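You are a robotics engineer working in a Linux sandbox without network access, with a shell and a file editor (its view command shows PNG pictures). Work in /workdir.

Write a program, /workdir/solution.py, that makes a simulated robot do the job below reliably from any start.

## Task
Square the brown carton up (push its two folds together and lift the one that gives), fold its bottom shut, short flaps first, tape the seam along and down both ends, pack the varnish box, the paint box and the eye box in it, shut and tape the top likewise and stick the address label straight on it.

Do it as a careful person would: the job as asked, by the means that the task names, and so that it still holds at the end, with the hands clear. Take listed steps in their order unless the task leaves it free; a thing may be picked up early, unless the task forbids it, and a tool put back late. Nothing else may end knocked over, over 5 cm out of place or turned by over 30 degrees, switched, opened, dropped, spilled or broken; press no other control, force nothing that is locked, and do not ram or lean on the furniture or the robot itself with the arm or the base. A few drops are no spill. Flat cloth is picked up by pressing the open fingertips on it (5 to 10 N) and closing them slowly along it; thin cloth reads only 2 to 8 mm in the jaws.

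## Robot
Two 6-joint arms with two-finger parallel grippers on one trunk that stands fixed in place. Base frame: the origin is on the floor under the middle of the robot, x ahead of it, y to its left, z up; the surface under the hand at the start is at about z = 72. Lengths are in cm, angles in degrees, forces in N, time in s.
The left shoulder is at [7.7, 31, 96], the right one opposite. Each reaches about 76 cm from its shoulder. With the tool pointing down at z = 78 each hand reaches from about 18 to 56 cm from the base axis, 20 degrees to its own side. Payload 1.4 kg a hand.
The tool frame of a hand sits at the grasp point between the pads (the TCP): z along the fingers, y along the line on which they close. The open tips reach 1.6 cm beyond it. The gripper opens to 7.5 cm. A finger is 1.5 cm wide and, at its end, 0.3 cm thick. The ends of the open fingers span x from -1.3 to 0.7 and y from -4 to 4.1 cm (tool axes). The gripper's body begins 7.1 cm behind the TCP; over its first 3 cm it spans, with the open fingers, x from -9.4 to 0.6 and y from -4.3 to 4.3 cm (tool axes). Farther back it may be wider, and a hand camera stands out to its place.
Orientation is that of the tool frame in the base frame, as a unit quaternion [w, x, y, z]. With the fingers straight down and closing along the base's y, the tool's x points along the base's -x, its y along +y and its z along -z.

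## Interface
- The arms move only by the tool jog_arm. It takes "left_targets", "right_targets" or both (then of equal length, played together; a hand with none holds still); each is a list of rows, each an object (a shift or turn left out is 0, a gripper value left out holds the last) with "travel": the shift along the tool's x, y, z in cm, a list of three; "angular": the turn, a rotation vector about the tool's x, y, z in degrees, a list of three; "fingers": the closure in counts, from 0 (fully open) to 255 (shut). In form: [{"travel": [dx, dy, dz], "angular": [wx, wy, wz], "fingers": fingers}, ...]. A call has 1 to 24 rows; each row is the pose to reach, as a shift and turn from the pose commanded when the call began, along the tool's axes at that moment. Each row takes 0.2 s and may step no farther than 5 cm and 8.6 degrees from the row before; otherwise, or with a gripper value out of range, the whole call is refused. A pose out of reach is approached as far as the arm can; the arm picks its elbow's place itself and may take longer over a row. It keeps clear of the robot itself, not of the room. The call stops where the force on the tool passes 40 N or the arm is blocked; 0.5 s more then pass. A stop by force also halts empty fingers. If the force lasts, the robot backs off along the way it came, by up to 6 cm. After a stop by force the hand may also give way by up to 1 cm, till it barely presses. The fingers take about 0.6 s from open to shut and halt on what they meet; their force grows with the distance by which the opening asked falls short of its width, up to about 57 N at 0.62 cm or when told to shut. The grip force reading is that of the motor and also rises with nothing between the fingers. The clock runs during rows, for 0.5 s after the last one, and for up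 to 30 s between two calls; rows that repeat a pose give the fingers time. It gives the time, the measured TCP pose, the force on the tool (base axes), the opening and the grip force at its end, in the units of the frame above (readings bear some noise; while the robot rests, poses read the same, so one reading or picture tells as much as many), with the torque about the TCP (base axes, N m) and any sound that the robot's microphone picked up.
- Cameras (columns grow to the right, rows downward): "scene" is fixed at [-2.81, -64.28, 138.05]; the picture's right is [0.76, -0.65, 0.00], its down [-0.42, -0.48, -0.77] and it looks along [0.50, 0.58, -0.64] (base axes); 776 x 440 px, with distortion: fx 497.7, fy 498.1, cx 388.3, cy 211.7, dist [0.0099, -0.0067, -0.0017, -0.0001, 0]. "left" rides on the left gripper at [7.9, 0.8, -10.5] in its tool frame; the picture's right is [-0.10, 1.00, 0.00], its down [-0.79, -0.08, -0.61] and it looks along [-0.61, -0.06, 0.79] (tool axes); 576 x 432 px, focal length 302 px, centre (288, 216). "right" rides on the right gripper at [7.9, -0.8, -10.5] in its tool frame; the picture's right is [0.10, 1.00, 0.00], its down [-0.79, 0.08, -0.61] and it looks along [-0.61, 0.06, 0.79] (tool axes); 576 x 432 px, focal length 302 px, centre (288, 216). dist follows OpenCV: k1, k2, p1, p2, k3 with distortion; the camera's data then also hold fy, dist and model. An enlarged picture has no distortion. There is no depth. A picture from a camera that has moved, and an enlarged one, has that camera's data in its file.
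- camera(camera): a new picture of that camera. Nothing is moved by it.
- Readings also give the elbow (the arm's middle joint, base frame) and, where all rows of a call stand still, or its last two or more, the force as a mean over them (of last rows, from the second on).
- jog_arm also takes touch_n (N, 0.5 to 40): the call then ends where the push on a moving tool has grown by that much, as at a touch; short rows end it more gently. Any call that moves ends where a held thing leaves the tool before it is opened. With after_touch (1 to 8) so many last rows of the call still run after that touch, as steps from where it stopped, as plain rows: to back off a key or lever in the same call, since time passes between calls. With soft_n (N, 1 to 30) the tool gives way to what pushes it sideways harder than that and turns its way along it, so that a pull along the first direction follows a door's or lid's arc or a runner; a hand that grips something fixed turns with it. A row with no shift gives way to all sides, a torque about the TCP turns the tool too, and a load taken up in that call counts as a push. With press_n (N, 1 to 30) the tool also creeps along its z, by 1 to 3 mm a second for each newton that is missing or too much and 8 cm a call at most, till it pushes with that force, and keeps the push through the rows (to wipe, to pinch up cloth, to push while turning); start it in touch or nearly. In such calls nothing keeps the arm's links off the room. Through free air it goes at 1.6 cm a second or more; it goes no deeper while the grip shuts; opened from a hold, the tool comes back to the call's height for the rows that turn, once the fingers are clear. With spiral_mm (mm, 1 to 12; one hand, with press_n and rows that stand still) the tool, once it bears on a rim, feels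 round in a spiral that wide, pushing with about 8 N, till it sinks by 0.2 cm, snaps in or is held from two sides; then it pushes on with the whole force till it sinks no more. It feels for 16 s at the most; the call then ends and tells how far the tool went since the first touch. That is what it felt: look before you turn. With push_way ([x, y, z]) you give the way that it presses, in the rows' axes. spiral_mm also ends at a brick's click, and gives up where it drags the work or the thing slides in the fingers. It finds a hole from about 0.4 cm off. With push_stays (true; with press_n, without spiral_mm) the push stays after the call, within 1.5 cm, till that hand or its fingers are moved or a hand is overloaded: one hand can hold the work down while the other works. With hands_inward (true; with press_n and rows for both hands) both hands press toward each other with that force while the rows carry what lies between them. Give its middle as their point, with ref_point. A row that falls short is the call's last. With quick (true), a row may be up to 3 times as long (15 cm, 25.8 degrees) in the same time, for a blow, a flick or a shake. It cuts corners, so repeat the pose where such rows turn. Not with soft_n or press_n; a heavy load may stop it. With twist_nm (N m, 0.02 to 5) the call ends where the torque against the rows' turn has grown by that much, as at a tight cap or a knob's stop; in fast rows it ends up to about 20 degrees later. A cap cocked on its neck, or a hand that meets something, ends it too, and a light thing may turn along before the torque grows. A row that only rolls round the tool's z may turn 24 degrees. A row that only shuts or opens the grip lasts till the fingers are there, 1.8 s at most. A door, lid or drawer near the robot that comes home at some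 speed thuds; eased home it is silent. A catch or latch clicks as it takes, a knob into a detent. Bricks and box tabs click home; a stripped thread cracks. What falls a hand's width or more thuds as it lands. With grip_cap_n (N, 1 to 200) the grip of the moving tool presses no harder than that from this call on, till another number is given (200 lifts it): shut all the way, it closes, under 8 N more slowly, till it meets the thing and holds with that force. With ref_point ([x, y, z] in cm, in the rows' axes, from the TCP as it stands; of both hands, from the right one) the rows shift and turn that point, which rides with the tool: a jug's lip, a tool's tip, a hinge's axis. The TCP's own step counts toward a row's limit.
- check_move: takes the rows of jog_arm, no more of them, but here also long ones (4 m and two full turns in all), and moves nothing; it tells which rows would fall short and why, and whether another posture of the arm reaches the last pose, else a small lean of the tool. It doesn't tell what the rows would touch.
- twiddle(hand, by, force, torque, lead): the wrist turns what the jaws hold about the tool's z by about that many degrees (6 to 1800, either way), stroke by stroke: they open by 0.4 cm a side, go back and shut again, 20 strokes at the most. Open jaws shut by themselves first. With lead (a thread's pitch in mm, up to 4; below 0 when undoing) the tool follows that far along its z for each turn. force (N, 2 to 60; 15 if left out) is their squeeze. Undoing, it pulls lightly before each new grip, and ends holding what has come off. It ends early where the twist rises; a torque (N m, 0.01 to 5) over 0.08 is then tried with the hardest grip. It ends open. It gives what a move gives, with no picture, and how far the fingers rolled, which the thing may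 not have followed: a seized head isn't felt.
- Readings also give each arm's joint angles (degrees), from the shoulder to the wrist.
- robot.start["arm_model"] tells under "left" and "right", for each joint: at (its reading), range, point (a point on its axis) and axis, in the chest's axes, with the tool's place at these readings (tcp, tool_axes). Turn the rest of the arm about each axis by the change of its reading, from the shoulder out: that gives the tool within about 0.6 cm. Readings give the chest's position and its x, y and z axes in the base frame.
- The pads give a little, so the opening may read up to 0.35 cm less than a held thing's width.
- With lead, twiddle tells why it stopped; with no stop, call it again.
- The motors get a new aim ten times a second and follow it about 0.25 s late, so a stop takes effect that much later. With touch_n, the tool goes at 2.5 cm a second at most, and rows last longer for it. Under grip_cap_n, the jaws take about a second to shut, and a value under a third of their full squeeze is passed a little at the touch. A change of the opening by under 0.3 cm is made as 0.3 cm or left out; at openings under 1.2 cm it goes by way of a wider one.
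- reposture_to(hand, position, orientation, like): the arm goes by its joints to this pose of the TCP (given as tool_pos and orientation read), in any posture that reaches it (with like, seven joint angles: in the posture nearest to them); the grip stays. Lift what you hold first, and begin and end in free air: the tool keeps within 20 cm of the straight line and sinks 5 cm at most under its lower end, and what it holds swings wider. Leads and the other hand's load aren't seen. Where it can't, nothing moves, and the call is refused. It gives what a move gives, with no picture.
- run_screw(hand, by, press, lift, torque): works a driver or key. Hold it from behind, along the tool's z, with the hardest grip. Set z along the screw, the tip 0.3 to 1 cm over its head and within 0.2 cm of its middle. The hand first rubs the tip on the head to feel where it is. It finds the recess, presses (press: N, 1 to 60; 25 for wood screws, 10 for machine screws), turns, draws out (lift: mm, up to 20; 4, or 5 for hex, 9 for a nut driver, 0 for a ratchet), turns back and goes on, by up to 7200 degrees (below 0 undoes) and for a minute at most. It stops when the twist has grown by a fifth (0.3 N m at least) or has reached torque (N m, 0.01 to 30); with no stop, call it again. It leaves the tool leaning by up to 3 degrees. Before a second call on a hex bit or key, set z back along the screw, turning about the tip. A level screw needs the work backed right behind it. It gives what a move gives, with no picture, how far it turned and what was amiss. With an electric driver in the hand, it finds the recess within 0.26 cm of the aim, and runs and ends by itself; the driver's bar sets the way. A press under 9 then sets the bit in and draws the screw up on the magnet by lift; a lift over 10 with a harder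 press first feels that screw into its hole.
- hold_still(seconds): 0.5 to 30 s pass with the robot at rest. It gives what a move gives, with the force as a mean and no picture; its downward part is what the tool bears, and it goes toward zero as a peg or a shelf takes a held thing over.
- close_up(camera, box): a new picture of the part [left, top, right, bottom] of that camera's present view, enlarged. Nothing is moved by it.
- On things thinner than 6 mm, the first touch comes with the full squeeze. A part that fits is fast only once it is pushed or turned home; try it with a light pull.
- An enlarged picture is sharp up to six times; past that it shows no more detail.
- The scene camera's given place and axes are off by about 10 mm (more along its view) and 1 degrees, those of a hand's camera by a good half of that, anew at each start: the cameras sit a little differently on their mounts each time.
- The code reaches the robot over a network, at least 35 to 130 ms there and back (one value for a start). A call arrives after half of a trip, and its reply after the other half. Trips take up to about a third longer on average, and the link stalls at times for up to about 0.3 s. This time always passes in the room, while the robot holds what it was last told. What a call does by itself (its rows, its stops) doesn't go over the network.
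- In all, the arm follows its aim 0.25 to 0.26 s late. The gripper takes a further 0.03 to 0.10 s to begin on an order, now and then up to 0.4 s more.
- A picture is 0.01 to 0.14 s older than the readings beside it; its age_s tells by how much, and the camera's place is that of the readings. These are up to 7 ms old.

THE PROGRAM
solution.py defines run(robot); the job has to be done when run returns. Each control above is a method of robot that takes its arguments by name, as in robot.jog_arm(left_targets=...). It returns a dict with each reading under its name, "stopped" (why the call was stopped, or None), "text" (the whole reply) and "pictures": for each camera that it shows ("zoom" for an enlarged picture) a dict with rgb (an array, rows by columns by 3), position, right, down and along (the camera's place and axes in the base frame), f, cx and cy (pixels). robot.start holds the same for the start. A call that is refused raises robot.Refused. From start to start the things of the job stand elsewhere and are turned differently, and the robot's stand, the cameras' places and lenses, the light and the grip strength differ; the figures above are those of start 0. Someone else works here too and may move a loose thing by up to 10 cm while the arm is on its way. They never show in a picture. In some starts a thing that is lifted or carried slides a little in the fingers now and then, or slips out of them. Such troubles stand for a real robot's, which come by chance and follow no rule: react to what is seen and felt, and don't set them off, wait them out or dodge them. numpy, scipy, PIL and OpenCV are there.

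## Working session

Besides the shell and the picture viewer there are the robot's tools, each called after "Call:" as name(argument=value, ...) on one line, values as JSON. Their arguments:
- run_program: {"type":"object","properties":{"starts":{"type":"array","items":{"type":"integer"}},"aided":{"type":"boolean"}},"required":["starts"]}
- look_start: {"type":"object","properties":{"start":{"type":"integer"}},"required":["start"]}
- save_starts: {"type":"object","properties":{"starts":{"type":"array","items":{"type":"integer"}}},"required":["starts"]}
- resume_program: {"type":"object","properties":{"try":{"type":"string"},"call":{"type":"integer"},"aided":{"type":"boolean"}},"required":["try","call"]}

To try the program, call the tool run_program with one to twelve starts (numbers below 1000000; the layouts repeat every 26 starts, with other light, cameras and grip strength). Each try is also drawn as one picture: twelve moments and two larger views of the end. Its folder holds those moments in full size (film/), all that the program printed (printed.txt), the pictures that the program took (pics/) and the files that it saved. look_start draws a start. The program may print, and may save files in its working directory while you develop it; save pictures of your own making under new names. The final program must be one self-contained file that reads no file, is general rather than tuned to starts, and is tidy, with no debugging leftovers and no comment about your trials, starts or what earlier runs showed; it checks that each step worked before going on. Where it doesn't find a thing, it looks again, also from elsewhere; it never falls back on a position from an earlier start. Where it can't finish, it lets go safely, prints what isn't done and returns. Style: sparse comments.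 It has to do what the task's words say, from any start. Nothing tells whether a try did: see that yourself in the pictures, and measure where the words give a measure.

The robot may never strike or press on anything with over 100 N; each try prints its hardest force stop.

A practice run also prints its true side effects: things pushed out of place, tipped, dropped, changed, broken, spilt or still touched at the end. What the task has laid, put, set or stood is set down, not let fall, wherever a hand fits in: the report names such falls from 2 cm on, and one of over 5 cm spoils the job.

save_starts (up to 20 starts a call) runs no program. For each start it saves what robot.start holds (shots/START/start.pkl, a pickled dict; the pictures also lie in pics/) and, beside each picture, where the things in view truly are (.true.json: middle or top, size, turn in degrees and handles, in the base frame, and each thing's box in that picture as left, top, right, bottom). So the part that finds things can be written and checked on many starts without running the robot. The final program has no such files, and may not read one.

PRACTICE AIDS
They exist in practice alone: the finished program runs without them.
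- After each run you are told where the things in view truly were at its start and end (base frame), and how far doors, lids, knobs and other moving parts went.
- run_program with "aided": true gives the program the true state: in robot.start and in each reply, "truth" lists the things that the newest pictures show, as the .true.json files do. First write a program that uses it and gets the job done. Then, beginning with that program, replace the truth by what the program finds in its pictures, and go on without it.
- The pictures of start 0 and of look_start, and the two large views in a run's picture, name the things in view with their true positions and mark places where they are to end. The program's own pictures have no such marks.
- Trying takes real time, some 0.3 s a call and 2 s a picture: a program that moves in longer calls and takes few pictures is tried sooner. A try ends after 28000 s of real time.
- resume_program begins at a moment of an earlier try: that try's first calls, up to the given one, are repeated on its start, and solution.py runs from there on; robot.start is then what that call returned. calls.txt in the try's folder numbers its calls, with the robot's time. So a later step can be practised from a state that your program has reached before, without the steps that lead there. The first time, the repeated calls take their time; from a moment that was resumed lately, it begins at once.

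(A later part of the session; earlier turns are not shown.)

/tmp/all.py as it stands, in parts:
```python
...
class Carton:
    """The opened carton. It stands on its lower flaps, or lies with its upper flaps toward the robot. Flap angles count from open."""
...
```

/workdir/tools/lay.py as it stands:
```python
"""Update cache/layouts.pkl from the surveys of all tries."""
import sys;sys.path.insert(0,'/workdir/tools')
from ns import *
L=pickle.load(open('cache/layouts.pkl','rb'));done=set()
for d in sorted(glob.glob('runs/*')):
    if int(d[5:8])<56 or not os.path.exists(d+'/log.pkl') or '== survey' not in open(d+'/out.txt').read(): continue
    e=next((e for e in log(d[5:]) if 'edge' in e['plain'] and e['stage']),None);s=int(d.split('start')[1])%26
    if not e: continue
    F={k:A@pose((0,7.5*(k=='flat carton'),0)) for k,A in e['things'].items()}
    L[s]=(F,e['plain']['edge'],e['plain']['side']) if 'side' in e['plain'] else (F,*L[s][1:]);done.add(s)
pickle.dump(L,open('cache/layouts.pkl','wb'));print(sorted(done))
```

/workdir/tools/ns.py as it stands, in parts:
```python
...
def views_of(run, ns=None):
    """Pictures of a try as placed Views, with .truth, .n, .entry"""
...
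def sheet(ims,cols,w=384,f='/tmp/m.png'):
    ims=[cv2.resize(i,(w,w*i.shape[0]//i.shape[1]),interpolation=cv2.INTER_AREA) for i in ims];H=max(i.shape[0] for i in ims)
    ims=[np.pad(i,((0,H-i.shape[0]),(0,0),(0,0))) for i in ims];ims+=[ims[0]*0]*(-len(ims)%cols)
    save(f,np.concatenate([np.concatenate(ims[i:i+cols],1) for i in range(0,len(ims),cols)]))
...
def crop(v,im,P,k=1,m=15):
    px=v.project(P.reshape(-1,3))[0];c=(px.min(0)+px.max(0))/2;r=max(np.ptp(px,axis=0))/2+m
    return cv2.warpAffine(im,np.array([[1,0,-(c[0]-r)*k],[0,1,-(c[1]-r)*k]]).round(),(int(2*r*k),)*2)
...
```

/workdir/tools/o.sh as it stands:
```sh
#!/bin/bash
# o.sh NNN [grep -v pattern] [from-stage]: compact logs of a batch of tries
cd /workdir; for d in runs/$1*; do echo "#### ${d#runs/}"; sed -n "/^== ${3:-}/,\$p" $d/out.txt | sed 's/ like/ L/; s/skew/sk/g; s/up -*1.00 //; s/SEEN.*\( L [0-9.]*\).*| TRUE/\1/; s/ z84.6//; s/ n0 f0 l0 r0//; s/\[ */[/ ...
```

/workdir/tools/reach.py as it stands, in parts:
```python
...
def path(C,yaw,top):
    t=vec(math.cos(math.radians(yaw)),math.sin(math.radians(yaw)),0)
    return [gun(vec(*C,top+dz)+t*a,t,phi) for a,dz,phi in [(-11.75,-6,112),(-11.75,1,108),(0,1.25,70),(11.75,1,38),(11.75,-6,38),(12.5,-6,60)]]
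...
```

Call:
run_program(starts=[53,43,54,55,37,44], aided=true)

```text
start 53: the program ran to its end; ended at 1483 s after 779 calls; force stops 1, the hardest at 40 N; side effects: none; picture: runs/078_start53/film.png
truly, at the start (base frame, cm): varnish box middle [46.6, 15.1, 74.1], turned 96.0 degrees; brown carton inside top [29.1, -14.9, 79.8], turned -90.0 degrees; paint box middle [28.1, 20.5, 73.6], turned -146.0 degrees; eye box middle [33.0, 0.7, 73.4], turned 19.0 degrees; address label middle [57.1, 8.2, 79.5], turned -68.0 degrees; brown carton left wall middle [33.6, -11.9, 72.8], turned to 2.0 degrees (shut 90.0, open 0.0); brown carton left top flap middle [42.1, -11.9, 72.8], turned to 0.0 degrees (shut 90.0, open 0.0); brown carton front top flap middle [42.4, -15.0, 72.2], turned to 0.0 degrees (shut 90.0, open 0.0); brown carton back wall middle [33.4, -29.9, 73.1], turned to 178.0 degrees (shut 90.0, open 0.0); brown carton left bottom flap middle [25.1, -11.8, 72.8], turned to 0.0 degrees (shut 90.0, open 0.0); brown carton front bottom flap middle [24.7, -14.8, 72.2], turned to 0.0 degrees (shut 90.0, open 0.0); brown carton back top flap middle [42.3, -29.9, 73.1], turned to 0.0 degrees (shut 90.0, open 0.0); brown carton back bottom flap middle [24.6, -29.8, 73.1], turned to 0.0 degrees (shut 90.0, open 0.0); brown carton right wall middle [33.4, -32.9, 72.4], turned to 2.0 degrees (shut 90.0, open 0.0); brown carton right top flap middle [41.9, -33.0, 72.4], turned to -0.0 degrees (shut 90.0, open 0.0); gift tray middle [20.3, 60.0, 73.7], turned -90.0 degrees
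truly, at the end (base frame, cm): brown carton middle [48.3, -12.7, 77.2], turned -94.0 degrees; varnish box middle [44.1, -12.7, 74.9], turned 85.0 degrees; paint box middle [24.6, 6.7, 73.6], turned -120.0 degrees; eye box middle [34.7, 14.8, 73.4], turned 30.0 degrees; address label middle [57.1, 8.2, 79.5], turned -68.0 degrees; red tape gun middle [51.3, -58.2, 74.9], turned 20.0 degrees; brown carton right top flap middle [39.9, -22.9, 85.7], turned to -0.0 degrees (shut 90.0, open 0.0); gift tray middle [20.3, 60.0, 73.7], turned -90.0 degrees; leaflet middle [63.7, -25.9, 85.3], turned -92.0 degrees; brown carton right wall middle [39.9, -22.9, 77.2], turned to 89.5 degrees (shut 90.0, open 0.0); folded yellow t-shirt middle [41.5, 59.5, 75.0], turned -89.0 degrees; doll chest middle [42.8, -87.5, 72.8], turned -90.0 degrees; folded blue t-shirt middle [40.7, 59.9, 73.0], turned -91.0 degrees; doll back middle [32.8, -87.5, 73.2], turned -90.0 degrees; brown carton right bottom flap middle [40.2, -19.1, 72.6], turned to 89.9 degrees (shut 90.0, open 0.0); brown carton front top flap middle [48.3, -12.7, 86.1], turned to 0.5 degrees (shut 90.0, open 0.0)
truly, parts that move: brown carton left wall turns from 90 (shut) to 0 (open) degrees: 2 at the start, 2 to 135 on the way, 89.5 at the end; brown carton left top flap turns from 90 (shut) to 0 (open) degrees: 0 at the start, 0 to 0 on the way, 0 at the end; brown carton front top flap turns from 90 (shut) to 0 (open) degrees: 0 at the start, -3.3 to 2.1 on the way, 0.5 at the end; brown carton back wall turns from 90 (shut) to 0 (open) degrees: 178 at the start, 45 to 178 on the way, 90.5 at the end; brown carton left bottom flap turns from 90 (shut) to 0 (open) degrees: 0 at the start, 0 to 109.5 on the way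, 89.9 at the end; brown carton front bottom flap turns from 90 (shut) to 0 (open) degrees: 0 at the start, -1.4 to 90.3 on the way, 90.2 at the end; brown carton back top flap turns from 90 (shut) to 0 (open) degrees: 0 at the start, -0.1 to 5.3 on the way, 0.9 at the end; brown carton back bottom flap turns from 90 (shut) to 0 (open) degrees: 0 at the start, -0.8 to 90.3 on the way, 90.2 at the end

start 43: the program ran to its end; ended at 1269 s after 646 calls; force stops 0; side effects: none; picture: runs/078_start43/film.png
truly, at the start (base frame, cm): varnish box middle [30.0, -2.8, 74.1], turned -49.0 degrees; brown carton inside top [39.7, -21.9, 79.8], turned -89.0 degrees; paint box middle [42.0, -3.2, 73.6], turned -49.0 degrees; eye box middle [32.9, 14.6, 73.4], turned -34.0 degrees; address label middle [53.9, 5.5, 79.5], turned -100.0 degrees; brown carton left bottom flap middle [35.6, -19.0, 72.8], turned to 0.0 degrees (shut 90.0, open 0.0); brown carton front bottom flap middle [35.3, -22.0, 72.2], turned to 0.0 degrees (shut 90.0, open 0.0); gift tray middle [25.3, 55.0, 73.7], turned -90.0 degrees; brown carton back bottom flap middle [35.5, -37.0, 73.1], turned to 0.0 degrees (shut 90.0, open 0.0); brown carton left wall middle [44.1, -18.8, 72.8], turned to 2.0 degrees (shut 90.0, open 0.0); brown carton right bottom flap middle [35.9, -40.0, 72.4], turned to -0.0 degrees (shut 90.0, open 0.0); folded yellow t-shirt middle [46.5, 54.5, 75.0], turned -89.0 degrees; brown carton back wall middle [44.4, -36.8, 73.1], turned to 178.0 degrees (shut 90.0, open 0.0); folded blue t-shirt middle [45.7, 54.9, 73.0], turned -91.0 degrees; brown carton right wall middle [44.4, -39.9, 72.4], turned to 2.0 degrees (shut 90.0, open 0.0); brown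 carton left top flap middle [52.6, -18.7, 72.8], turned to 0.0 degrees (shut 90.0, open 0.0)
truly, at the end (base frame, cm): brown carton middle [42.5, -27.3, 84.6], turned -38.0 degrees; varnish box middle [42.2, 11.9, 74.1], turned -120.0 degrees; brown carton inside top [47.2, -21.2, 89.1], turned -38.0 degrees; paint box middle [50.2, 21.2, 73.6], turned -30.0 degrees; eye box middle [32.9, 14.6, 73.4], turned -34.0 degrees; address label middle [53.9, 5.5, 79.5], turned -100.0 degrees; brown carton left bottom flap middle [41.8, -17.0, 89.3], turned to 90.0 degrees (shut 90.0, open 0.0); brown carton front bottom flap middle [44.8, -24.3, 89.7], turned to 90.3 degrees (shut 90.0, open 0.0); brown carton back bottom flap middle [49.7, -18.2, 89.7], turned to 90.3 degrees (shut 90.0, open 0.0); brown carton left wall middle [38.8, -14.6, 84.6], turned to 89.7 degrees (shut 90.0, open 0.0); brown carton right bottom flap middle [52.6, -25.5, 89.3], turned to 90.0 degrees (shut 90.0, open 0.0); brown carton back wall middle [52.0, -15.2, 84.6], turned to 90.3 degrees (shut 90.0, open 0.0); brown carton right wall middle [55.6, -27.9, 84.6], turned to 89.7 degrees (shut 90.0, open 0.0); brown carton left top flap middle [38.8, -14.6, 76.2], turned to -0.0 degrees (shut 90.0, open 0.0); brown carton front top flap middle [42.5, -27.3, 75.8], turned to -0.0 degrees (shut 90.0, open 0.0); label feeder middle [56.4, 5.1, 75.7], turned -100.0 degrees
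truly, parts that move: brown carton left bottom flap turns from 90 (shut) to 0 (open) degrees: 0 at the start, 0 to 116.6 on the way, 90 at the end; brown carton front bottom flap turns from 90 (shut) to 0 (open) degrees: 0 at the start, -2.5 to 90.3 on the way, 90.3 at the end; brown carton back bottom flap turns from 90 (shut) to 0 (open) degrees: 0 at the start, -1 to 90.3 on the way, 90.3 at the end; brown carton left wall turns from 90 (shut) to 0 (open) degrees: 2 at the start, 2 to 135 on the way, 89.7 at the end; brown carton right bottom flap turns from 90 (shut) to 0 (open) degrees: -0 at the start, -0 to 105.6 on the way, 90 at the end; brown carton back wall turns from 90 (shut) to 0 (open) degrees: 178 at the start, 45 to 178 on the way, 90.3 at the end; brown carton right wall turns from 90 (shut) to 0 (open) degrees: 2 at the start, 2 to 135 on the way, 89.7 at the end; brown carton left top flap turns from 90 (shut) to 0 (open) degrees: 0 at the start, 0 to 0 on the way, -0 at the end

start 54: the program ran to its end; ended at 1281 s after 668 calls; force stops 0; side effects: none; picture: runs/078_start54/film.png
truly, at the start (base frame, cm): brown carton middle [51.1, -21.3, 72.2], turned -70.0 degrees; varnish box middle [41.7, 8.4, 74.1], turned -131.0 degrees; brown carton inside top [46.9, -22.8, 79.8], turned -70.0 degrees; paint box middle [56.0, 20.3, 73.6], turned 82.0 degrees; eye box middle [45.1, 21.2, 73.4], turned 25.0 degrees; address label middle [53.0, 3.0, 79.5], turned -104.0 degrees; gift tray middle [35.3, 55.0, 73.7], turned -90.0 degrees; brown carton left bottom flap middle [42.0, -21.3, 72.8], turned to 0.0 degrees (shut 90.0, open 0.0); brown carton front bottom flap middle [42.7, -24.2, 72.2], turned to 0.0 degrees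 (shut 90.0, open 0.0); brown carton left wall middle [50.0, -18.4, 72.8], turned to 2.0 degrees (shut 90.0, open 0.0); folded yellow t-shirt middle [56.5, 54.5, 75.0], turned -89.0 degrees; folded blue t-shirt middle [55.7, 54.9, 73.0], turned -91.0 degrees; brown carton left top flap middle [58.0, -15.6, 72.8], turned to 0.0 degrees (shut 90.0, open 0.0); brown carton back bottom flap middle [47.7, -38.4, 73.1], turned to 0.0 degrees (shut 90.0, open 0.0); brown carton front top flap middle [59.4, -18.3, 72.2], turned to 0.0 degrees (shut 90.0, open 0.0); brown carton back wall middle [56.1, -35.4, 73.1], turned to 178.0 degrees (shut 90.0, open 0.0)
truly, at the end (base frame, cm): brown carton middle [50.7, -20.3, 77.2], turned -96.0 degrees; varnish box middle [45.6, -20.5, 74.9], turned -96.0 degrees; brown carton inside top [43.0, -19.5, 72.8], turned -96.0 degrees; paint box middle [54.2, 14.6, 73.6], turned 109.0 degrees; eye box middle [45.1, 21.2, 73.4], turned 25.0 degrees; address label middle [53.0, 3.0, 79.5], turned -104.0 degrees; label feeder middle [55.6, 2.3, 75.7], turned -104.0 degrees; brown carton back top flap middle [35.4, -18.8, 86.1], turned to 0.2 degrees (shut 90.0, open 0.0); brown carton right top flap middle [42.0, -30.1, 85.7], turned to 1.3 degrees (shut 90.0, open 0.0); brown carton left top flap middle [44.1, -8.9, 85.7], turned to -0.3 degrees (shut 90.0, open 0.0); brown carton left wall middle [44.1, -8.9, 77.2], turned to 89.8 degrees (shut 90.0, open 0.0); brown carton front top flap middle [50.7, -20.3, 86.1], turned to 0.1 degrees (shut 90.0, open 0.0); brown carton right wall middle [41.9, -30.1, 77.2], turned to 89.8 degrees (shut 90.0, open 0.0); brown carton back wall middle [35.4, -18.8, 77.2], turned to 90.2 degrees (shut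 90.0, open 0.0); brown carton left bottom flap middle [43.7, -12.7, 72.6], turned to 89.9 degrees (shut 90.0, open 0.0); brown carton right bottom flap middle [42.3, -26.3, 72.6], turned to 89.9 degrees (shut 90.0, open 0.0)
truly, parts that move: brown carton left bottom flap turns from 90 (shut) to 0 (open) degrees: 0 at the start, 0 to 108.8 on the way, 89.9 at the end; brown carton front bottom flap turns from 90 (shut) to 0 (open) degrees: 0 at the start, -2.9 to 90.3 on the way, 90.2 at the end; brown carton left wall turns from 90 (shut) to 0 (open) degrees: 2 at the start, 2 to 135 on the way, 89.8 at the end; brown carton left top flap turns from 90 (shut) to 0 (open) degrees: 0 at the start, -0.7 to 12.1 on the way, -0.3 at the end; brown carton back bottom flap turns from 90 (shut) to 0 (open) degrees: 0 at the start, -2.4 to 90.3 on the way, 90.2 at the end; brown carton front top flap turns from 90 (shut) to 0 (open) degrees: 0 at the start, -7.3 to 1.4 on the way, 0.1 at the end; brown carton back wall turns from 90 (shut) to 0 (open) degrees: 178 at the start, 45 to 178 on the way, 90.2 at the end; brown carton back top flap turns from 90 (shut) to 0 (open) degrees: 0 at the start, -7.3 to 7.6 on the way, 0.2 at the end

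start 55: the program ran to its end; ended at 1662 s after 865 calls; force stops 0; side effects: none; picture: runs/078_start55/film.png
truly, at the start (base frame, cm): brown carton middle [43.1, -11.7, 72.2], turned -78.0 degrees; varnish box middle [52.0, 23.8, 74.1], turned -13.0 degrees; brown carton inside top [38.8, -12.6, 79.8], turned -78.0 degrees; paint box middle [53.9, 9.9, 73.6], turned -84.0 degrees; eye box middle [62.4, 6.1, 73.4], turned -154.0 degrees; address label middle [64.3, 18.5, 79.5], turned -91.0 degrees; brown carton left bottom flap middle [34.2, -10.5, 72.8], turned to 0.0 degrees (shut 90.0, open 0.0); brown carton front bottom flap middle [34.4, -13.5, 72.2], turned to 0.0 degrees (shut 90.0, open 0.0); brown carton left wall middle [42.5, -8.8, 72.8], turned to 2.0 degrees (shut 90.0, open 0.0); brown carton back bottom flap middle [37.5, -28.2, 73.1], turned to 0.0 degrees (shut 90.0, open 0.0); brown carton back wall middle [46.2, -26.4, 73.1], turned to 178.0 degrees (shut 90.0, open 0.0); brown carton right bottom flap middle [38.5, -31.1, 72.4], turned to -0.0 degrees (shut 90.0, open 0.0); brown carton left top flap middle [50.8, -7.0, 72.8], turned to 0.0 degrees (shut 90.0, open 0.0); brown carton front top flap middle [51.8, -9.9, 72.2], turned to 0.0 degrees (shut 90.0, open 0.0); brown carton right wall middle [46.9, -29.3, 72.4], turned to 2.0 degrees (shut 90.0, open 0.0); brown carton back top flap middle [54.9, -24.5, 73.1], turned to 0.0 degrees (shut 90.0, open 0.0)
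truly, at the end (base frame, cm): brown carton middle [47.0, -16.1, 77.2], turned -95.0 degrees; varnish box middle [43.6, -16.3, 74.9], turned 81.0 degrees; paint box middle [37.0, -14.7, 74.3], turned -96.0 degrees; eye box middle [62.4, 6.1, 73.4], turned -154.0 degrees; address label middle [64.3, 18.5, 79.5], turned -91.0 degrees; red tape gun middle [53.5, -55.8, 74.9], turned 24.0 degrees; brown carton right top flap middle [38.4, -26.1, 85.7], turned to -0.0 degrees (shut 90.0, open 0.0); brown carton right wall middle [38.3, -26.1, 77.2], turned to 89.8 degrees (shut 90.0, open 0.0); brown carton front top flap middle [46.9, -16.1, 86.1], turned to 0.4 degrees (shut 90.0, open 0.0); brown carton right bottom flap middle [38.7, -22.3, 72.6], turned to 89.9 degrees (shut 90.0, open 0.0); gift tray middle [30.3, 65.0, 73.7], turned -90.0 degrees; doll chest middle [52.8, -82.5, 72.8], turned -90.0 degrees; doll back middle [42.8, -82.5, 73.2], turned -90.0 degrees; brown carton back top flap middle [31.6, -14.8, 86.1], turned to -1.4 degrees (shut 90.0, open 0.0); brown carton front bottom flap middle [43.2, -15.8, 72.2], turned to 90.2 degrees (shut 90.0, open 0.0); brown carton back wall middle [31.7, -14.8, 77.2], turned to 90.2 degrees (shut 90.0, open 0.0)
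truly, parts that move: brown carton left bottom flap turns from 90 (shut) to 0 (open) degrees: 0 at the start, 0 to 111.4 on the way, 89.9 at the end; brown carton front bottom flap turns from 90 (shut) to 0 (open) degrees: 0 at the start, -0.5 to 90.3 on the way, 90.2 at the end; brown carton left wall turns from 90 (shut) to 0 (open) degrees: 2 at the start, 2 to 135 on the way, 89.8 at the end; brown carton back bottom flap turns from 90 (shut) to 0 (open) degrees: 0 at the start, -0.7 to 90.3 on the way, 90.2 at the end; brown carton back wall turns from 90 (shut) to 0 (open) degrees: 178 at the start, 45 to 178 on the way, 90.2 at the end; brown carton right bottom flap turns from 90 (shut) to 0 (open) degrees: -0 at the start, -0 to 110.6 on the way, 89.9 at the end; brown carton left top flap turns from 90 (shut) to 0 (open) degrees: 0 at the start, -0.9 to 0 on the way, -0.9 at the end; brown carton front top flap turns from 90 (shut) to 0 (open) degrees: 0 at the start, -3.9 to 1.2 on the way, 0.4 at the end

start 37: the program ran to its end; ended at 755 s after 388 calls; force stops 0; side effects: none; picture: runs/078_start37/film.png
truly, at the start (base frame, cm): brown carton middle [36.2, -22.4, 72.2], turned -78.0 degrees; varnish box middle [29.5, -2.9, 74.1], turned -179.0 degrees; brown carton inside top [31.8, -23.3, 79.8], turned -78.0 degrees; paint box middle [36.2, 22.4, 73.6], turned -175.0 degrees; eye box middle [43.4, -0.1, 73.4], turned -81.0 degrees; address label middle [52.6, 3.9, 79.5], turned -76.0 degrees; folded yellow t-shirt middle [41.5, 54.6, 75.0], turned -89.0 degrees; brown carton back wall middle [39.3, -37.0, 73.1], turned to 178.0 degrees (shut 90.0, open 0.0); brown carton left wall middle [35.5, -19.4, 72.8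], turned to 2.0 degrees (shut 90.0, open 0.0); brown carton back bottom flap middle [30.6, -38.9, 73.1], turned to 0.0 degrees (shut 90.0, open 0.0); folded blue t-shirt middle [40.7, 54.9, 73.0], turned -91.0 degrees; brown carton front bottom flap middle [27.5, -24.2, 72.2], turned to 0.0 degrees (shut 90.0, open 0.0); brown carton left bottom flap middle [27.2, -21.2, 72.8], turned to 0.0 degrees (shut 90.0, open 0.0); brown carton back top flap middle [48.0, -35.1, 73.1], turned to 0.0 degrees (shut 90.0, open 0.0); brown carton front top flap middle [44.8, -20.5, 72.2], turned to 0.0 degrees (shut 90.0, open 0.0); brown carton left top flap middle [43.8, -17.6, 72.8], turned to 0.0 degrees (shut 90.0, open 0.0)
truly, at the end (base frame, cm): brown carton middle [39.7, -28.6, 84.6], turned -37.0 degrees; varnish box middle [38.5, 11.8, 74.1], turned -149.0 degrees; brown carton inside top [44.3, -22.4, 89.1], turned -37.0 degrees; paint box middle [36.2, 22.4, 73.6], turned -175.0 degrees; eye box middle [48.3, 20.0, 73.4], turned -60.0 degrees; address label middle [52.6, 3.9, 79.5], turned -76.0 degrees; brown carton front bottom flap middle [42.0, -25.5, 89.7], turned to 90.3 degrees (shut 90.0, open 0.0); brown carton left bottom flap middle [38.8, -18.3, 89.3], turned to 90.0 degrees (shut 90.0, open 0.0); brown carton back bottom flap middle [46.7, -19.4, 89.7], turned to 90.3 degrees (shut 90.0, open 0.0); brown carton right bottom flap middle [49.8, -26.6, 89.3], turned to 90.0 degrees (shut 90.0, open 0.0); brown carton left wall middle [35.8, -16.0, 84.6], turned to 89.7 degrees (shut 90.0, open 0.0); brown carton back wall middle [49.0, -16.3, 84.6], turned to 90.3 degrees (shut 90.0, open 0.0); brown carton right wall middle [52.8, -28.9, 84.6], turned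 to 89.7 degrees (shut 90.0, open 0.0); label feeder middle [55.1, 4.5, 75.7], turned -76.0 degrees; brown carton front top flap middle [39.7, -28.6, 75.8], turned to 0.0 degrees (shut 90.0, open 0.0); brown carton back top flap middle [49.0, -16.3, 75.8], turned to -0.1 degrees (shut 90.0, open 0.0)
truly, parts that move: brown carton back wall turns from 90 (shut) to 0 (open) degrees: 178 at the start, 45 to 178 on the way, 90.3 at the end; brown carton left wall turns from 90 (shut) to 0 (open) degrees: 2 at the start, 2 to 135 on the way, 89.7 at the end; brown carton back bottom flap turns from 90 (shut) to 0 (open) degrees: 0 at the start, -2.9 to 90.3 on the way, 90.3 at the end; brown carton front bottom flap turns from 90 (shut) to 0 (open) degrees: 0 at the start, -2.8 to 90.3 on the way, 90.3 at the end; brown carton left bottom flap turns from 90 (shut) to 0 (open) degrees: 0 at the start, 0 to 121.6 on the way, 90 at the end; brown carton back top flap turns from 90 (shut) to 0 (open) degrees: 0 at the start, -0.1 to 6.1 on the way, -0.1 at the end; brown carton front top flap turns from 90 (shut) to 0 (open) degrees: 0 at the start, -2.5 to 1.2 on the way, 0 at the end; brown carton left top flap turns from 90 (shut) to 0 (open) degrees: 0 at the start, -0.1 to 0 on the way, -0.1 at the end

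start 44: the program ran to its end; ended at 1090 s after 599 calls; force stops 0; side effects: none; picture: runs/078_start44/film.png
truly, at the start (base frame, cm): brown carton middle [36.5, -6.1, 72.2], turned -65.0 degrees; varnish box middle [31.4, 13.3, 74.1], turned 88.0 degrees; brown carton inside top [32.5, -8.0, 79.8], turned -65.0 degrees; paint box middle [44.9, 14.2, 73.6], turned 138.0 degrees; eye box middle [31.9, 31.7, 73.4], turned 112.0 degrees; address label middle [50.2, 28.8, 79.5], turned -58.0 degrees; brown carton left bottom flap middle [27.5, -7.0, 72.8], turned to 0.0 degrees (shut 90.0, open 0.0); brown carton front bottom flap middle [28.5, -9.9, 72.2], turned to 0.0 degrees (shut 90.0, open 0.0); brown carton left wall middle [35.2, -3.4, 72.8], turned to 2.0 degrees (shut 90.0, open 0.0); brown carton back bottom flap middle [34.8, -23.5, 73.1], turned to 0.0 degrees (shut 90.0, open 0.0); brown carton back wall middle [42.9, -19.7, 73.1], turned to 178.0 degrees (shut 90.0, open 0.0); brown carton left top flap middle [42.9, 0.2, 72.8], turned to 0.0 degrees (shut 90.0, open 0.0); label feeder middle [52.4, 30.2, 75.7], turned -58.0 degrees; brown carton front top flap middle [44.6, -2.4, 72.2], turned to 0.0 degrees (shut 90.0, open 0.0); brown carton right bottom flap middle [36.4, -26.1, 72.4], turned to -0.0 degrees (shut 90.0, open 0.0); brown carton right wall middle [44.1, -22.5, 72.4], turned to 2.0 degrees (shut 90.0, open 0.0)
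truly, at the end (base frame, cm): brown carton middle [27.0, -1.1, 84.6], turned -98.0 degrees; varnish box middle [31.5, 19.7, 74.1], turned 150.0 degrees; brown carton inside top [34.6, -2.2, 89.1], turned -98.0 degrees; paint box middle [44.9, 14.2, 73.6], turned 138.0 degrees; eye box middle [31.9, 31.7, 73.4], turned 112.0 degrees; address label middle [50.2, 28.8, 79.5], turned -58.0 degrees; brown carton left bottom flap middle [35.6, 4.6, 89.3], turned to 90.0 degrees (shut 90.0, open 0.0); brown carton left wall middle [36.2, 8.3, 84.6], turned to 89.7 degrees (shut 90.0, open 0.0); brown carton back bottom flap middle [38.4, -2.8, 89.7], turned to 90.3 degrees (shut 90.0, open 0.0); brown carton front bottom flap middle [30.8, -1.7, 89.7], turned to 90.3 degrees (shut 90.0, open 0.0); brown carton left top flap middle [36.2, 8.3, 76.1], turned to 0.0 degrees (shut 90.0, open 0.0); brown carton back wall middle [42.2, -3.4, 84.6], turned to 90.3 degrees (shut 90.0, open 0.0); brown carton right bottom flap middle [33.6, -9.0, 89.3], turned to 90.0 degrees (shut 90.0, open 0.0); label feeder middle [52.4, 30.2, 75.7], turned -58.0 degrees; brown carton front top flap middle [26.6, -1.0, 75.8], turned to -5.8 degrees (shut 90.0, open 0.0); brown carton right wall middle [33.1, -12.8, 84.6], turned to 89.7 degrees (shut 90.0, open 0.0)
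truly, parts that move: brown carton left bottom flap turns from 90 (shut) to 0 (open) degrees: 0 at the start, 0 to 111.4 on the way, 90 at the end; brown carton front bottom flap turns from 90 (shut) to 0 (open) degrees: 0 at the start, -0.9 to 90.3 on the way, 90.3 at the end; brown carton left wall turns from 90 (shut) to 0 (open) degrees: 2 at the start, 2 to 135 on the way, 89.7 at the end; brown carton back bottom flap turns from 90 (shut) to 0 (open) degrees: 0 at the start, -0.5 to 90.3 on the way, 90.3 at the end; brown carton back wall turns from 90 (shut) to 0 (open) degrees: 178 at the start, 45 to 178 on the way, 90.3 at the end; brown carton left top flap turns from 90 (shut) to 0 (open) degrees: 0 at the start, 0 to 0 on the way, 0 at the end; brown carton front top flap turns from 90 (shut) to 0 (open) degrees: 0 at the start, -18.6 to 2.9 on the way, -5.8 at the end; brown carton right bottom flap turns from 90 (shut) to 0 (open) degrees: -0 at the start, -0 to 106.8 on the way, 90 at the end
```

```bash
cd /workdir
python3 tools/lay.py; for d in runs/078*; do echo "### $d"; grep "^==\|TROUBLE\|HALT\|CRASH\|STOP\|bare\|inside" $d/out.txt | sed 's/  */ /g' | cut -c1-175 | awk '!(/^TROUBLE/ && $0==p){print} {p=$0}' | head -24; done
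```

```text
### runs/078_start37
== survey call 0 t 0
== square call 52 t 100.6
== stand call 141 t 270.2
== seal1 call 159 t 310.9
TROUBLE 355 the right hand cannot reach its work ['<module>', 'seal', 'move_to', 'carry', 'choose']
TROUBLE 366 the right hand cannot reach its work ['<module>', 'seal', 'move_to', 'carry', 'choose']
TROUBLE 377 the right hand cannot reach its work ['<module>', 'seal', 'move_to', 'carry', 'choose']
TROUBLE 388 the right hand cannot reach its work ['<module>', 'seal', 'move_to', 'carry', 'choose']
HALT Halt('the right hand cannot reach its work') [('attempt', 1984), ('seal', 1716), ('move_to', 1696), ('carry', 1298), ('choose', 471)]
### runs/078_start43
== survey call 0 t 0
== square call 52 t 95.8
== stand call 134 t 248.8
== seal1 call 155 t 293.0
STOP 459 stopped in row 13 (right hand): the held thing left the tool; the commanded pose is now the measured one ['put', 'go', 'travel', 'travel']
TROUBLE 459 the tape gun has slipped out of the fingers ['go', 'travel', 'travel', 'follow', 'check_hold']
TROUBLE 612 the right hand cannot reach its work ['<module>', 'seal', 'shut', 'carry', 'choose']
TROUBLE 629 the right hand cannot reach its work ['<module>', 'seal', 'shut', 'carry', 'choose']
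TROUBLE 646 the right hand cannot reach its work ['<module>', 'seal', 'shut', 'carry', 'choose']
HALT Halt('the right hand cannot reach its work') [('attempt', 1984), ('seal', 1714), ('shut', 1531), ('carry', 1298), ('choose', 471)]
### runs/078_start44
== survey call 0 t 0
== square call 52 t 95.6
== stand call 120 t 211.4
== seal1 call 139 t 251.2
STOP 428 stopped in row 10 (right hand): the arm was blocked; the commanded pose is now the measured one ['lay_tape', 'stroke', 'roll', 'line']
TROUBLE 428 the tape gun was stopped ['seal', 'tape', 'lay_tape', 'stroke', 'roll']
472 bare [[10.9, -1.0], [10.9, -2.0], [10.9, -3.0], [10.9, -4.0]]
TROUBLE 492 the right hand cannot reach its work ['seal', 'tape', 'lay_tape', 'pick', 'choose']
TROUBLE 546 the paint box cannot be picked up ['move_to', 'clear', 'shift_box', 'shift', 'pick']
TROUBLE 599 the paint box cannot be picked up ['move_to', 'clear', 'shift_box', 'shift', 'pick']
HALT Halt('the paint box cannot be picked up') [('attempt', 1984), ('seal', 1716), ('move_to', 1695), ('clear', 1268), ('shift_box', 1257), ('shift', 1217), ('pick', 1193)]
### runs/078_start53
== survey call 0 t 0
== square call 52 t 95.2
== stand call 119 t 204.3
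== seal1 call 139 t 247.6
STOP 463 stopped in row 11 (right hand): the arm was blocked; the commanded pose is now the measured one ['lay_tape', 'stroke', 'roll', 'line']
TROUBLE 463 the tape gun was stopped ['seal', 'tape', 'lay_tape', 'stroke', 'roll']
STOP 474 stopped in row 2 (right hand): the force on the tool passed its limit at 40 N (the readings are from after the stop); the commande ['release', 'f', 'release', 'line']
STOP 501 row 1 (row 1: joint 4 at its end (1 is at the shoulder); short by 1.3 cm and 1.0 degrees) ['views_of', 'bring', 'travel', 'travel']
TROUBLE 501 the left hand was stopped on its way ['look', 'views_of', 'bring', 'travel', 'travel']
547 bare []
== turn call 547 t 1035.5
== pack call 584 t 1114.1
 inside [3.99 0.21 0.76] (array([ 4. , -0. , 2.9]), 85.0, 0)
TROUBLE 665 the paint box is not to be found ['pack', 'pack_box', 'pick', 'still_there', 'search']
STOP 667 row 7 (row 7: joint 4 at its end (1 is at the shoulder); short by 0.6 cm and 0.0 degrees) ['recover', 'let_go', 'withdraw', 'line']
 inside None (array([-17.3, 17.9, 1.6]), -120.0, 0)
TROUBLE 703 the paint box is not to be found ['_run_code', '<module>', 'recover', 'seek', 'search']
 inside None (array([-17.3, 18. , 1.6]), -120.0, 0)
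TROUBLE 741 the paint box is not to be found ['_run_code', '<module>', 'recover', 'seek', 'search']
 inside None (array([-17.5, 17.7, 1.6]), -120.0, 0)
TROUBLE 779 the paint box is not to be found ['_run_code', '<module>', 'recover', 'seek', 'search']
HALT Halt('the paint box is not to be found') [('attempt', 1983), ('recover', 1975), ('seek', 1798), ('search', 1084)]
### runs/078_start54
== survey call 0 t 0
== square call 52 t 98.5
== stand call 156 t 300.3
== seal1 call 176 t 345.4
412 bare []
== turn call 412 t 797.5
== pack call 451 t 882.8
 inside None (array([ 2.8, -0.5, 2.9]), -96.0, 0)
 inside [ 2.61 -0.69 0.92] (array([ 2.8, -0.5, 2.9]), -96.0, 0)
STOP 515 stopped in row 7 (right hand): the held thing left the tool; the commanded pose is now the measured one ['pack_box', 'go', 'travel', 'travel']
TROUBLE 515 the paint box has slipped out of the fingers ['go', 'travel', 'travel', 'follow', 'check_hold']
 inside None (array([-4.5, 24.2, 1.6]), 144.0, 0)
TROUBLE 567 the right hand cannot reach its work ['pack_box', 'pick', 'line', 'follow', 'command']
TROUBLE 618 the paint box cannot be picked up ['pack_box', 'hand_over', 'shift_box', 'shift', 'pick']
TROUBLE 668 the paint box cannot be picked up ['pack_box', 'hand_over', 'shift_box', 'shift', 'pick']
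HALT Halt('the paint box cannot be picked up') [('attempt', 1984), ('pack', 1804), ('pack_box', 1772), ('hand_over', 1758), ('shift_box', 1257), ('shift', 1217), ('pick', 1193
### runs/078_start55
== survey call 0 t 0
== square call 52 t 95.9
== stand call 119 t 210.7
== seal1 call 138 t 252.6
TROUBLE 587 the tape does not cover the seam ['_run_module_as_main', '_run_code', '<module>', 'seal']
607 bare []
== turn call 607 t 1187.8
== pack call 643 t 1264.3
 inside None (array([ 3. , -0.7, 2.9]), 85.0, 0)
 inside [ 2.81 -0.8 0.86] (array([ 3. , -0.7, 2.9]), 85.0, 0)
 inside None (array([-3.1, 0.3, 2.3]), -96.0, 0)
 inside None (array([-3.1, 0.3, 2.3]), -96.0, 0)
TROUBLE 751 the paint box is not to be found ['<module>', 'pack', 'pack_box', 'seek', 'search']
 inside None (array([-2.2, 0.4, 2.3]), -96.0, 0)
TROUBLE 789 the paint box is not to be found ['_run_code', '<module>', 'recover', 'seek', 'search']
 inside None (array([-2.2, 0.2, 2.3]), -96.0, 0)
TROUBLE 827 the paint box is not to be found ['_run_code', '<module>', 'recover', 'seek', 'search']
 inside None (array([-2.2, 0.3, 2.3]), -96.0, 0)
TROUBLE 865 the paint box is not to be found ['_run_code', '<module>', 'recover', 'seek', 'search']
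HALT Halt('the paint box is not to be found') [('attempt', 1983), ('recover', 1975), ('seek', 1798), ('search', 1084)]Traceback (most recent call last):
  File "/workdir/tools/lay.py", line 9, in <module>
    F={k:A@pose((0,7.5*(k=='flat carton'),0)) for k,A in e['things'].items()}
         ~^~~~~~~~~~~~~~~~~~~~~~~~~~~~~~~~~~~
ValueError: matmul: Input operand 0 does not have enough dimensions (has 0, gufunc core with signature (n?,k),(k,m?)->(n?,m?) requires 1)
```

```bash
cd /workdir && sed -i "s/    F={k:A@pose((0,7.5\*(k=='flat carton'),0)) for k,A in e\['things'\].items()}/    F={k:A@pose((0,7.5*(k=='flat carton'),0)) for k,A in e['things'].items()}/; s/if 'edge' in e\['plain'\] and e\['stage'\])/if 'greys' in e['plain'] and e['stage'])/" tools/lay.py && python3 tools/lay.py; tools/o.sh 078_start55 "flank\|seen" | sed -n '1,75p' | cut -c1-165
```

```text
[0, 1, 2, 3, 4, 5, 9, 11, 13, 14, 17, 18, 25]
#### 078_start55
== survey call 0 t 0
fl+0.96 le+0.41 la+0.46 ta+0.44 va+0.57 pa+0.48 pa--0.20 ey+0.41
edge 29.0 40.0 flat(44,-19,14)e0.4 leaf(80,-16,0)e1.7 labe(66,19,-1)e0.2 tape(53,-53,10)e0.1 varn(51,25,-12)e0.4 pain(53,11,-84)e0.1 eye (62,7,26)e0.1
== square call 52 t 95.9
57 > pick left paint box
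65 > release left [46. 16.]
74 > slide flat carton [45.7 -16.8] {'right': array([[0., -11., 1.],
 [-4., -11., 1.]]), 'left': array([[0., 11., 1.],
 [-4., 11., 1.]])}
87 > open_flat 20
119 L 0.96 (45.1 -11.8 z79.7) yaw 1.7 sk -10.1 up -0.00 
== stand call 119 t 210.7
119 > carry (39.5 -15.0) yaw -3.0 sk 0.0 0.7
125 L 0.96 (45.1 -11.8 z79.8) yaw 1.8 sk -10.1 up -0.00 
138 L 0.93 (40.0 -14.8) yaw -5.8 sk 2.8 
138 L 0.62 (40.0 -14.8) yaw -5.8 sk 2.8 
== seal1 call 138 t 252.6
143 L 0.94 (40.0 -14.8) yaw -5.8 sk 2.8 
143 > fold right right 110
163 L 0.92 (40.1 -14.8) yaw -5.3 sk 0.0 Br=52
163 > fold left left 110
186 L 0.90 (40.3 -14.3) yaw -5.7 sk -2.9 Bl=56 Br=51
186 > trap_short_flaps
215 L 0.92 (42.2 -14.2) yaw -7.0 sk -2.5 Bf=41 Bl=88 Br=83
215 > fold right far 90
237 L 0.89 (42.5 -14.3) yaw -9.1 sk -0.7 Bb=42 Bf=34 Bl=86 Br=87
 tape place 46.0 -18.0 43.0
237 > carry (46.0 -18.0) yaw 43.0 sk -2.6 n37 f42 l87 r84
243 L 0.87 (42.5 -14.3) yaw -9.1 sk -0.7 Bb=42 Bf=34 Bl=86 Br=87
254 L 0.92 (46.3 -18.0) yaw 43.0 sk -0.4 Bb=41 Bf=34 Bl=86 Br=86
254 > pick right tape gun
262 > release right [53. -54.]
267 > pick right tape gun
281 L 0.96 (46.3 -18.0) yaw 43.0 sk -0.4 Bb=41 Bf=34 Bl=86 Br=86
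322 > release right [52.8 -54. ]
332 L 0.71 (46.5 -18.0) yaw 43.6 sk -0.1 Bb=90 Bf=90 Bl=90 Br=90
332 L 0.71 (46.5 -18.0) yaw 43.6 sk -0.1 Bb=90 Bf=90 Bl=90 Br=90
337 L 0.71 (46.5 -18.0) yaw 43.6 sk -0.1 Bb=90 Bf=90 Bl=90 Br=90
337 > carry (39.5 -15.0) yaw -3.0 sk 0.4 n60 f66 l78 r81
342 L 0.69 (46.5 -18.0) yaw 43.6 sk -0.1 Bb=90 Bf=90 Bl=90 Br=90
354 L 0.70 (39.4 -14.8) yaw -4.4 sk -0.1 Bb=90 Bf=90 Bl=90 Br=90
 tape place 46.0 -18.0 43.0
354 > carry (46.0 -18.0) yaw 43.0 sk 0.8 n90 f90 l90 r90
360 L 0.74 (39.4 -14.8) yaw -4.4 sk -0.1 Bb=90 Bf=90 Bl=90 Br=90
372 L 0.72 (46.2 -18.0) yaw 43.2 sk -0.1 Bb=90 Bf=90 Bl=90 Br=90
372 L 0.72 (46.2 -18.0) yaw 43.2 sk -0.1 Bb=90 Bf=90 Bl=90 Br=90
373 > pick right tape gun
387 L 0.81 (46.2 -18.0) yaw 43.2 sk -0.1 Bb=90 Bf=90 Bl=90 Br=90
428 > release right [53.3 -54.3]
438 L 0.70 (47.4 -18.4) yaw 43.3 sk -0.2 Bb=90 Bf=90 Bl=90 Br=90
438 L 0.71 (47.4 -18.4) yaw 43.3 sk -0.2 Bb=90 Bf=90 Bl=90 Br=90
443 L 0.73 (47.4 -18.4) yaw 43.3 sk -0.2 Bb=90 Bf=90 Bl=90 Br=90
443 > carry (39.5 -15.0) yaw -3.0 sk -0.1 n60 f66 l75 r79
448 L 0.69 (47.4 -18.4) yaw 43.3 sk -0.2 Bb=90 Bf=90 Bl=90 Br=90
460 L 0.70 (39.4 -14.8) yaw -3.8 sk -0.2 Bb=90 Bf=90 Bl=90 Br=90
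460 > trap_short_flaps
481 L 0.70 (39.6 -14.8) yaw -3.7 sk -0.2 Bb=90 Bf=90 Bl=90 Br=90
 tape place 46.0 -18.0 43.0
481 > carry (46.0 -18.0) yaw 43.0 sk 0.8 n90 f90 l90 r90
487 L 0.71 (39.6 -14.8) yaw -3.7 sk -0.2 Bb=90 Bf=90 Bl=90 Br=90
499 L 0.73 (46.3 -17.9) yaw 43.4 sk -0.2 Bb=90 Bf=90 Bl=90 Br=90
499 L 0.72 (46.3 -17.9) yaw 43.4 sk -0.2 Bb=90 Bf=90 Bl=90 Br=90
500 > pick right tape gun
514 L 0.82 (46.3 -17.9) yaw 43.4 sk -0.2 Bb=90 Bf=90 Bl=90 Br=90
555 > release right [53.6 -54.6]
565 L 0.71 (47.6 -18.5) yaw 43.7 sk -0.2 Bb=90 Bf=90 Bl=90 Br=90
565 L 0.71 (47.6 -18.5) yaw 43.7 sk -0.2 Bb=90 Bf=90 Bl=90 Br=90
570 L 0.73 (47.6 -18.5) yaw 43.7 sk -0.2 Bb=90 Bf=90 Bl=90 Br=90
570 > carry (39.5 -15.0) yaw -3.0 sk 0.0 n60 f66 l71 r77
575 L 0.67 (47.6 -18.5) yaw 43.6 sk -0.2 Bb=90 Bf=90 Bl=90 Br=90
587 L 0.70 (39.3 -14.8) yaw -4.6 sk -0.2 Bb=90 Bf=90 Bl=90 Br=90
TROUBLE 587 the tape does not cover the seam ['_run_module_as_main', '_run_code', '<module>', 'seal']
600 L 0.70 (39.3 -14.8) yaw -4.6 sk -0.2 Bb=90 Bf=90 Bl=90 Br=90
600 L 0.69 (39.3 -14.8) yaw -4.6 sk -0.2 Bb=90 Bf=90 Bl=90 Br=90
```

```bash
cd /workdir && sed -n 40,60p tools/ns.py; cat > /tmp/v1.py <<'E'
import sys;sys.path.insert(0,'/workdir/tools')
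from ns import *
run=sys.argv[1];ns=[int(x) for x in sys.argv[2].split(',')]
V=views_of(run,ns);ims=[]
for v in V:
    e=v.entry;c=Carton(**e['carton'])
    ims.append(cv2.putText(cv2.resize(crop(v,v.rgb,c.outline),(384,288)),'%d %s'%(v.n,v.camera),(4,14),0,.5,(255,255,0),1))
sheet(ims,3)
E
python3 /tmp/v1.py 078_start55 330,331,332,352,353,354
```

```text
def crop(v,im,P,k=1,m=15):
    px=v.project(P.reshape(-1,3))[0];c=(px.min(0)+px.max(0))/2;r=max(np.ptp(px,axis=0))/2+m
    return cv2.warpAffine(im,np.array([[1,0,-(c[0]-r)*k],[0,1,-(c[1]-r)*k]]).round(),(int(2*r*k),)*2)
def truth_frames(T):
    o={}
    c=T['brown carton inside'];o['flat carton']=flat(*c['top'][:2],c['yaw']+90)@pose(vec(4.5,0,0))
    for n,k,d in(('leaflet','leaflet',90),('label feeder','address label',90),('tape gun','red tape gun',0),*[(b,b,0) for b in('varnish box','paint box','eye box')]):
        if k in T: o[n]=flat(*T[k]['centre'][:2],T[k]['yaw']+d)@pose(vec(2.6*(n=='label feeder'),0,0))
    return o
def survey_views(run):
    """The survey's views, placed with the try's final calibration, and the first logged state after it."""
    e=next(e for e in log(run) if 'edge' in e['plain'] and e['stage']);ERRORS.update(e['errors'])
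    V=[v for v in views_of(run,range(e['n']+1))][:23];ERRORS.update(e['errors'])
    for v in V: v.place(e['plain']['mounts']);v.grey=e['plain']['greys'][v.camera]
    return V,e
def true_gun(v,G0):
    from scipy.optimize import least_squares
    t=next((t for t in v.truth if t['name']=='red tape gun'),None);gauge=v.entry['G']['gauge']
    if t is None: return None
    G0=inv(gauge)@G0;d=np.array(t['handles'][0])-t['centre']
    def miss(w):
```

View /tmp/m.png

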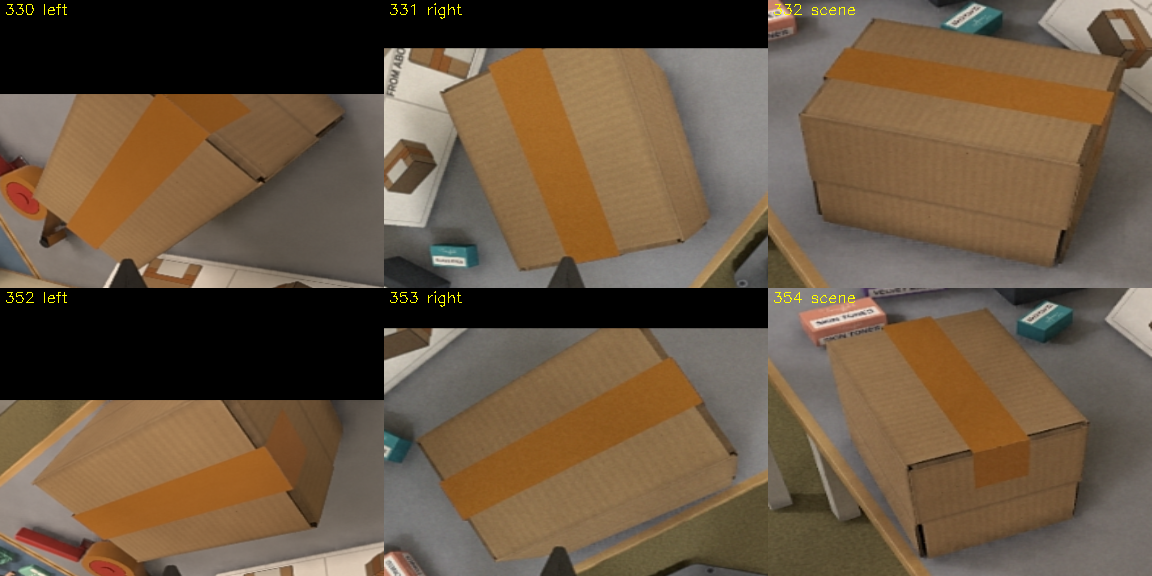

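```bash
cd /workdir && for s in 44 53 37 43; do grep -A400 "tape place" runs/078_start$s/out.txt | sed 's/ like/ L/; s/skew/sk/g; s/up -*1.00 //; s/SEEN.*\( L [0-9.]*\).*| TRUE/\1/; s/ z84.6//; s/\[ */[/g; s/  */ /g; s/; the commanded.*one//' | grep -v "seen\|flank" | cut -c1-150 | head -13; echo; done; grep -n "" runs/078_start44/calls.txt | sed -n '405,430p' | cut -c1-110
```

```text
 tape place 41.0 -19.0 41.0
239 > carry (41.0 -19.0) yaw 41.0 sk -0.6 n35 f44 l88 r88
245 L 0.93 (40.1 -14.4) yaw -4.5 sk -0.6 Bb=43 Bf=33 Bl=86 Br=87
257 L 0.93 (41.1 -18.9) yaw 41.5 sk -0.6 Bb=43 Bf=33 Bl=86 Br=87
257 > pick right tape gun
265 > release right [49.5 -54. ]
270 > pick right tape gun
283 L 0.96 (41.1 -18.9) yaw 41.5 sk -0.6 Bb=43 Bf=33 Bl=86 Br=87
325 > release right [49.6 -53.7]
336 L 0.74 (41.8 -19.6) yaw 43.7 sk -0.2 Bb=90 Bf=90 Bl=90 Br=90
336 L 0.73 (41.8 -19.6) yaw 43.7 sk -0.2 Bb=90 Bf=90 Bl=90 Br=90
341 L 0.72 (41.8 -19.6) yaw 43.7 sk -0.2 Bb=90 Bf=90 Bl=90 Br=90
341 > carry (39.5 -15.0) yaw 0.0 sk 0.3 n90 f90 l90 r90

 tape place 38.0 -18.0 37.0
235 > carry (38.0 -18.0) yaw 37.0 sk -1.0 n36 f45 l86 r86
241 L 0.91 (39.9 -12.5) yaw -5.3 sk -0.6 Bb=44 Bf=34 Bl=86 Br=87
252 L 0.92 (38.0 -18.0) yaw 36.7 sk -0.5 Bb=43 Bf=34 Bl=86 Br=87
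252 > pick right tape gun
260 > release right [45. -62.]
265 > pick right tape gun
278 L 0.92 (38.0 -18.0) yaw 36.7 sk -0.5 Bb=43 Bf=34 Bl=86 Br=87
320 > release right [45.1 -61.8]
331 L 0.72 (38.3 -18.0) yaw 38.8 sk -0.5 Bb=90 Bf=90 Bl=90 Br=90
331 L 0.72 (38.3 -18.0) yaw 38.8 sk -0.5 Bb=90 Bf=90 Bl=90 Br=90
336 L 0.72 (38.3 -18.0) yaw 38.8 sk -0.5 Bb=90 Bf=90 Bl=90 Br=90
336 > carry (39.5 -13.0) yaw -3.0 sk -0.4 n59 f67 l83 r80

 tape place 41.0 -19.0 43.0
260 > carry (41.0 -19.0) yaw 43.0 sk 0.6 n37 f41 l86 r85
266 L 0.93 (42.0 -16.6) yaw -6.3 sk -0.2 Bb=42 Bf=34 Bl=86 Br=86
278 L 0.90 (41.1 -19.3) yaw 44.4 sk -0.3 Bb=41 Bf=34 Bl=86 Br=86
278 > pick right tape gun
286 > release right [45. -62.]
291 > pick right tape gun
304 L 0.76 (41.1 -19.3) yaw 44.4 sk -0.3 Bb=41 Bf=34 Bl=86 Br=86
346 > release right [45.5 -61.7]
355 L 0.75 (43.9 -22.5) yaw 53.0 sk -0.3 Bb=90 Bf=90 Bl=90 Br=90
355 L 0.75 (43.9 -22.5) yaw 53.0 sk -0.3 Bb=90 Bf=90 Bl=90 Br=90
355 L 0.75 (43.9 -22.5) yaw 53.0 sk -0.3 Bb=90 Bf=90 Bl=90 Br=90
355 L 0.75 (43.9 -22.5) yaw 53.0 sk -0.3 Bb=90 Bf=90 Bl=90 Br=90

 tape place 44.0 -19.0 43.0
254 > carry (44.0 -19.0) yaw 43.0 sk 0.5 n38 f45 l86 r85
260 L 0.89 (41.9 -17.1) yaw -4.9 sk -0.4 Bb=44 Bf=37 Bl=86 Br=87
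271 L 0.92 (44.1 -19.4) yaw 43.3 sk -0.4 Bb=44 Bf=37 Bl=86 Br=87
272 > pick right tape gun
287 L 0.97 (44.1 -19.4) yaw 43.3 sk -0.4 Bb=44 Bf=37 Bl=86 Br=87
330 > release right [47.8 -63.2]
341 L 0.73 (44.4 -19.8) yaw 45.0 sk -0.3 Bb=90 Bf=90 Bl=90 Br=90
341 L 0.73 (44.4 -19.8) yaw 45.0 sk -0.3 Bb=90 Bf=90 Bl=90 Br=90
346 L 0.74 (44.4 -19.8) yaw 45.0 sk -0.3 Bb=90 Bf=90 Bl=90 Br=90
346 > carry (39.5 -16.0) yaw 0.0 sk -0.1 n26 f67 l75 r79
352 L 0.73 (44.4 -19.8) yaw 45.0 sk -0.3 Bb=90 Bf=90 Bl=90 Br=90
363 L 0.70 (39.7 -15.9) yaw -1.9 sk -0.3 Bb=90 Bf=90 Bl=90 Br=90

405:405 759.8 s jog_arm
406:406 761.2 s jog_arm
407:407 762.2 s jog_arm
408:408 763.5 s jog_arm
409:409 765.3 s jog_arm
410:410 766.9 s jog_arm
411:411 768.5 s jog_arm
412:412 771.7 s jog_arm
413:413 773.3 s jog_arm
414:414 775.9 s jog_arm
415:415 778.3 s jog_arm
416:416 780.7 s jog_arm
417:417 782.6 s jog_arm
418:418 784.0 s jog_arm
419:419 784.9 s jog_arm
420:420 785.9 s jog_arm
421:421 789.1 s jog_arm
422:422 790.9 s jog_arm
423:423 792.4 s jog_arm
424:424 793.4 s jog_arm
425:425 795.8 s jog_arm
426:426 798.4 s jog_arm
427:427 801.4 s jog_arm
428:428 804.4 s jog_arm
429:429 805.9 s jog_arm
430:430 807.7 s jog_arm
```

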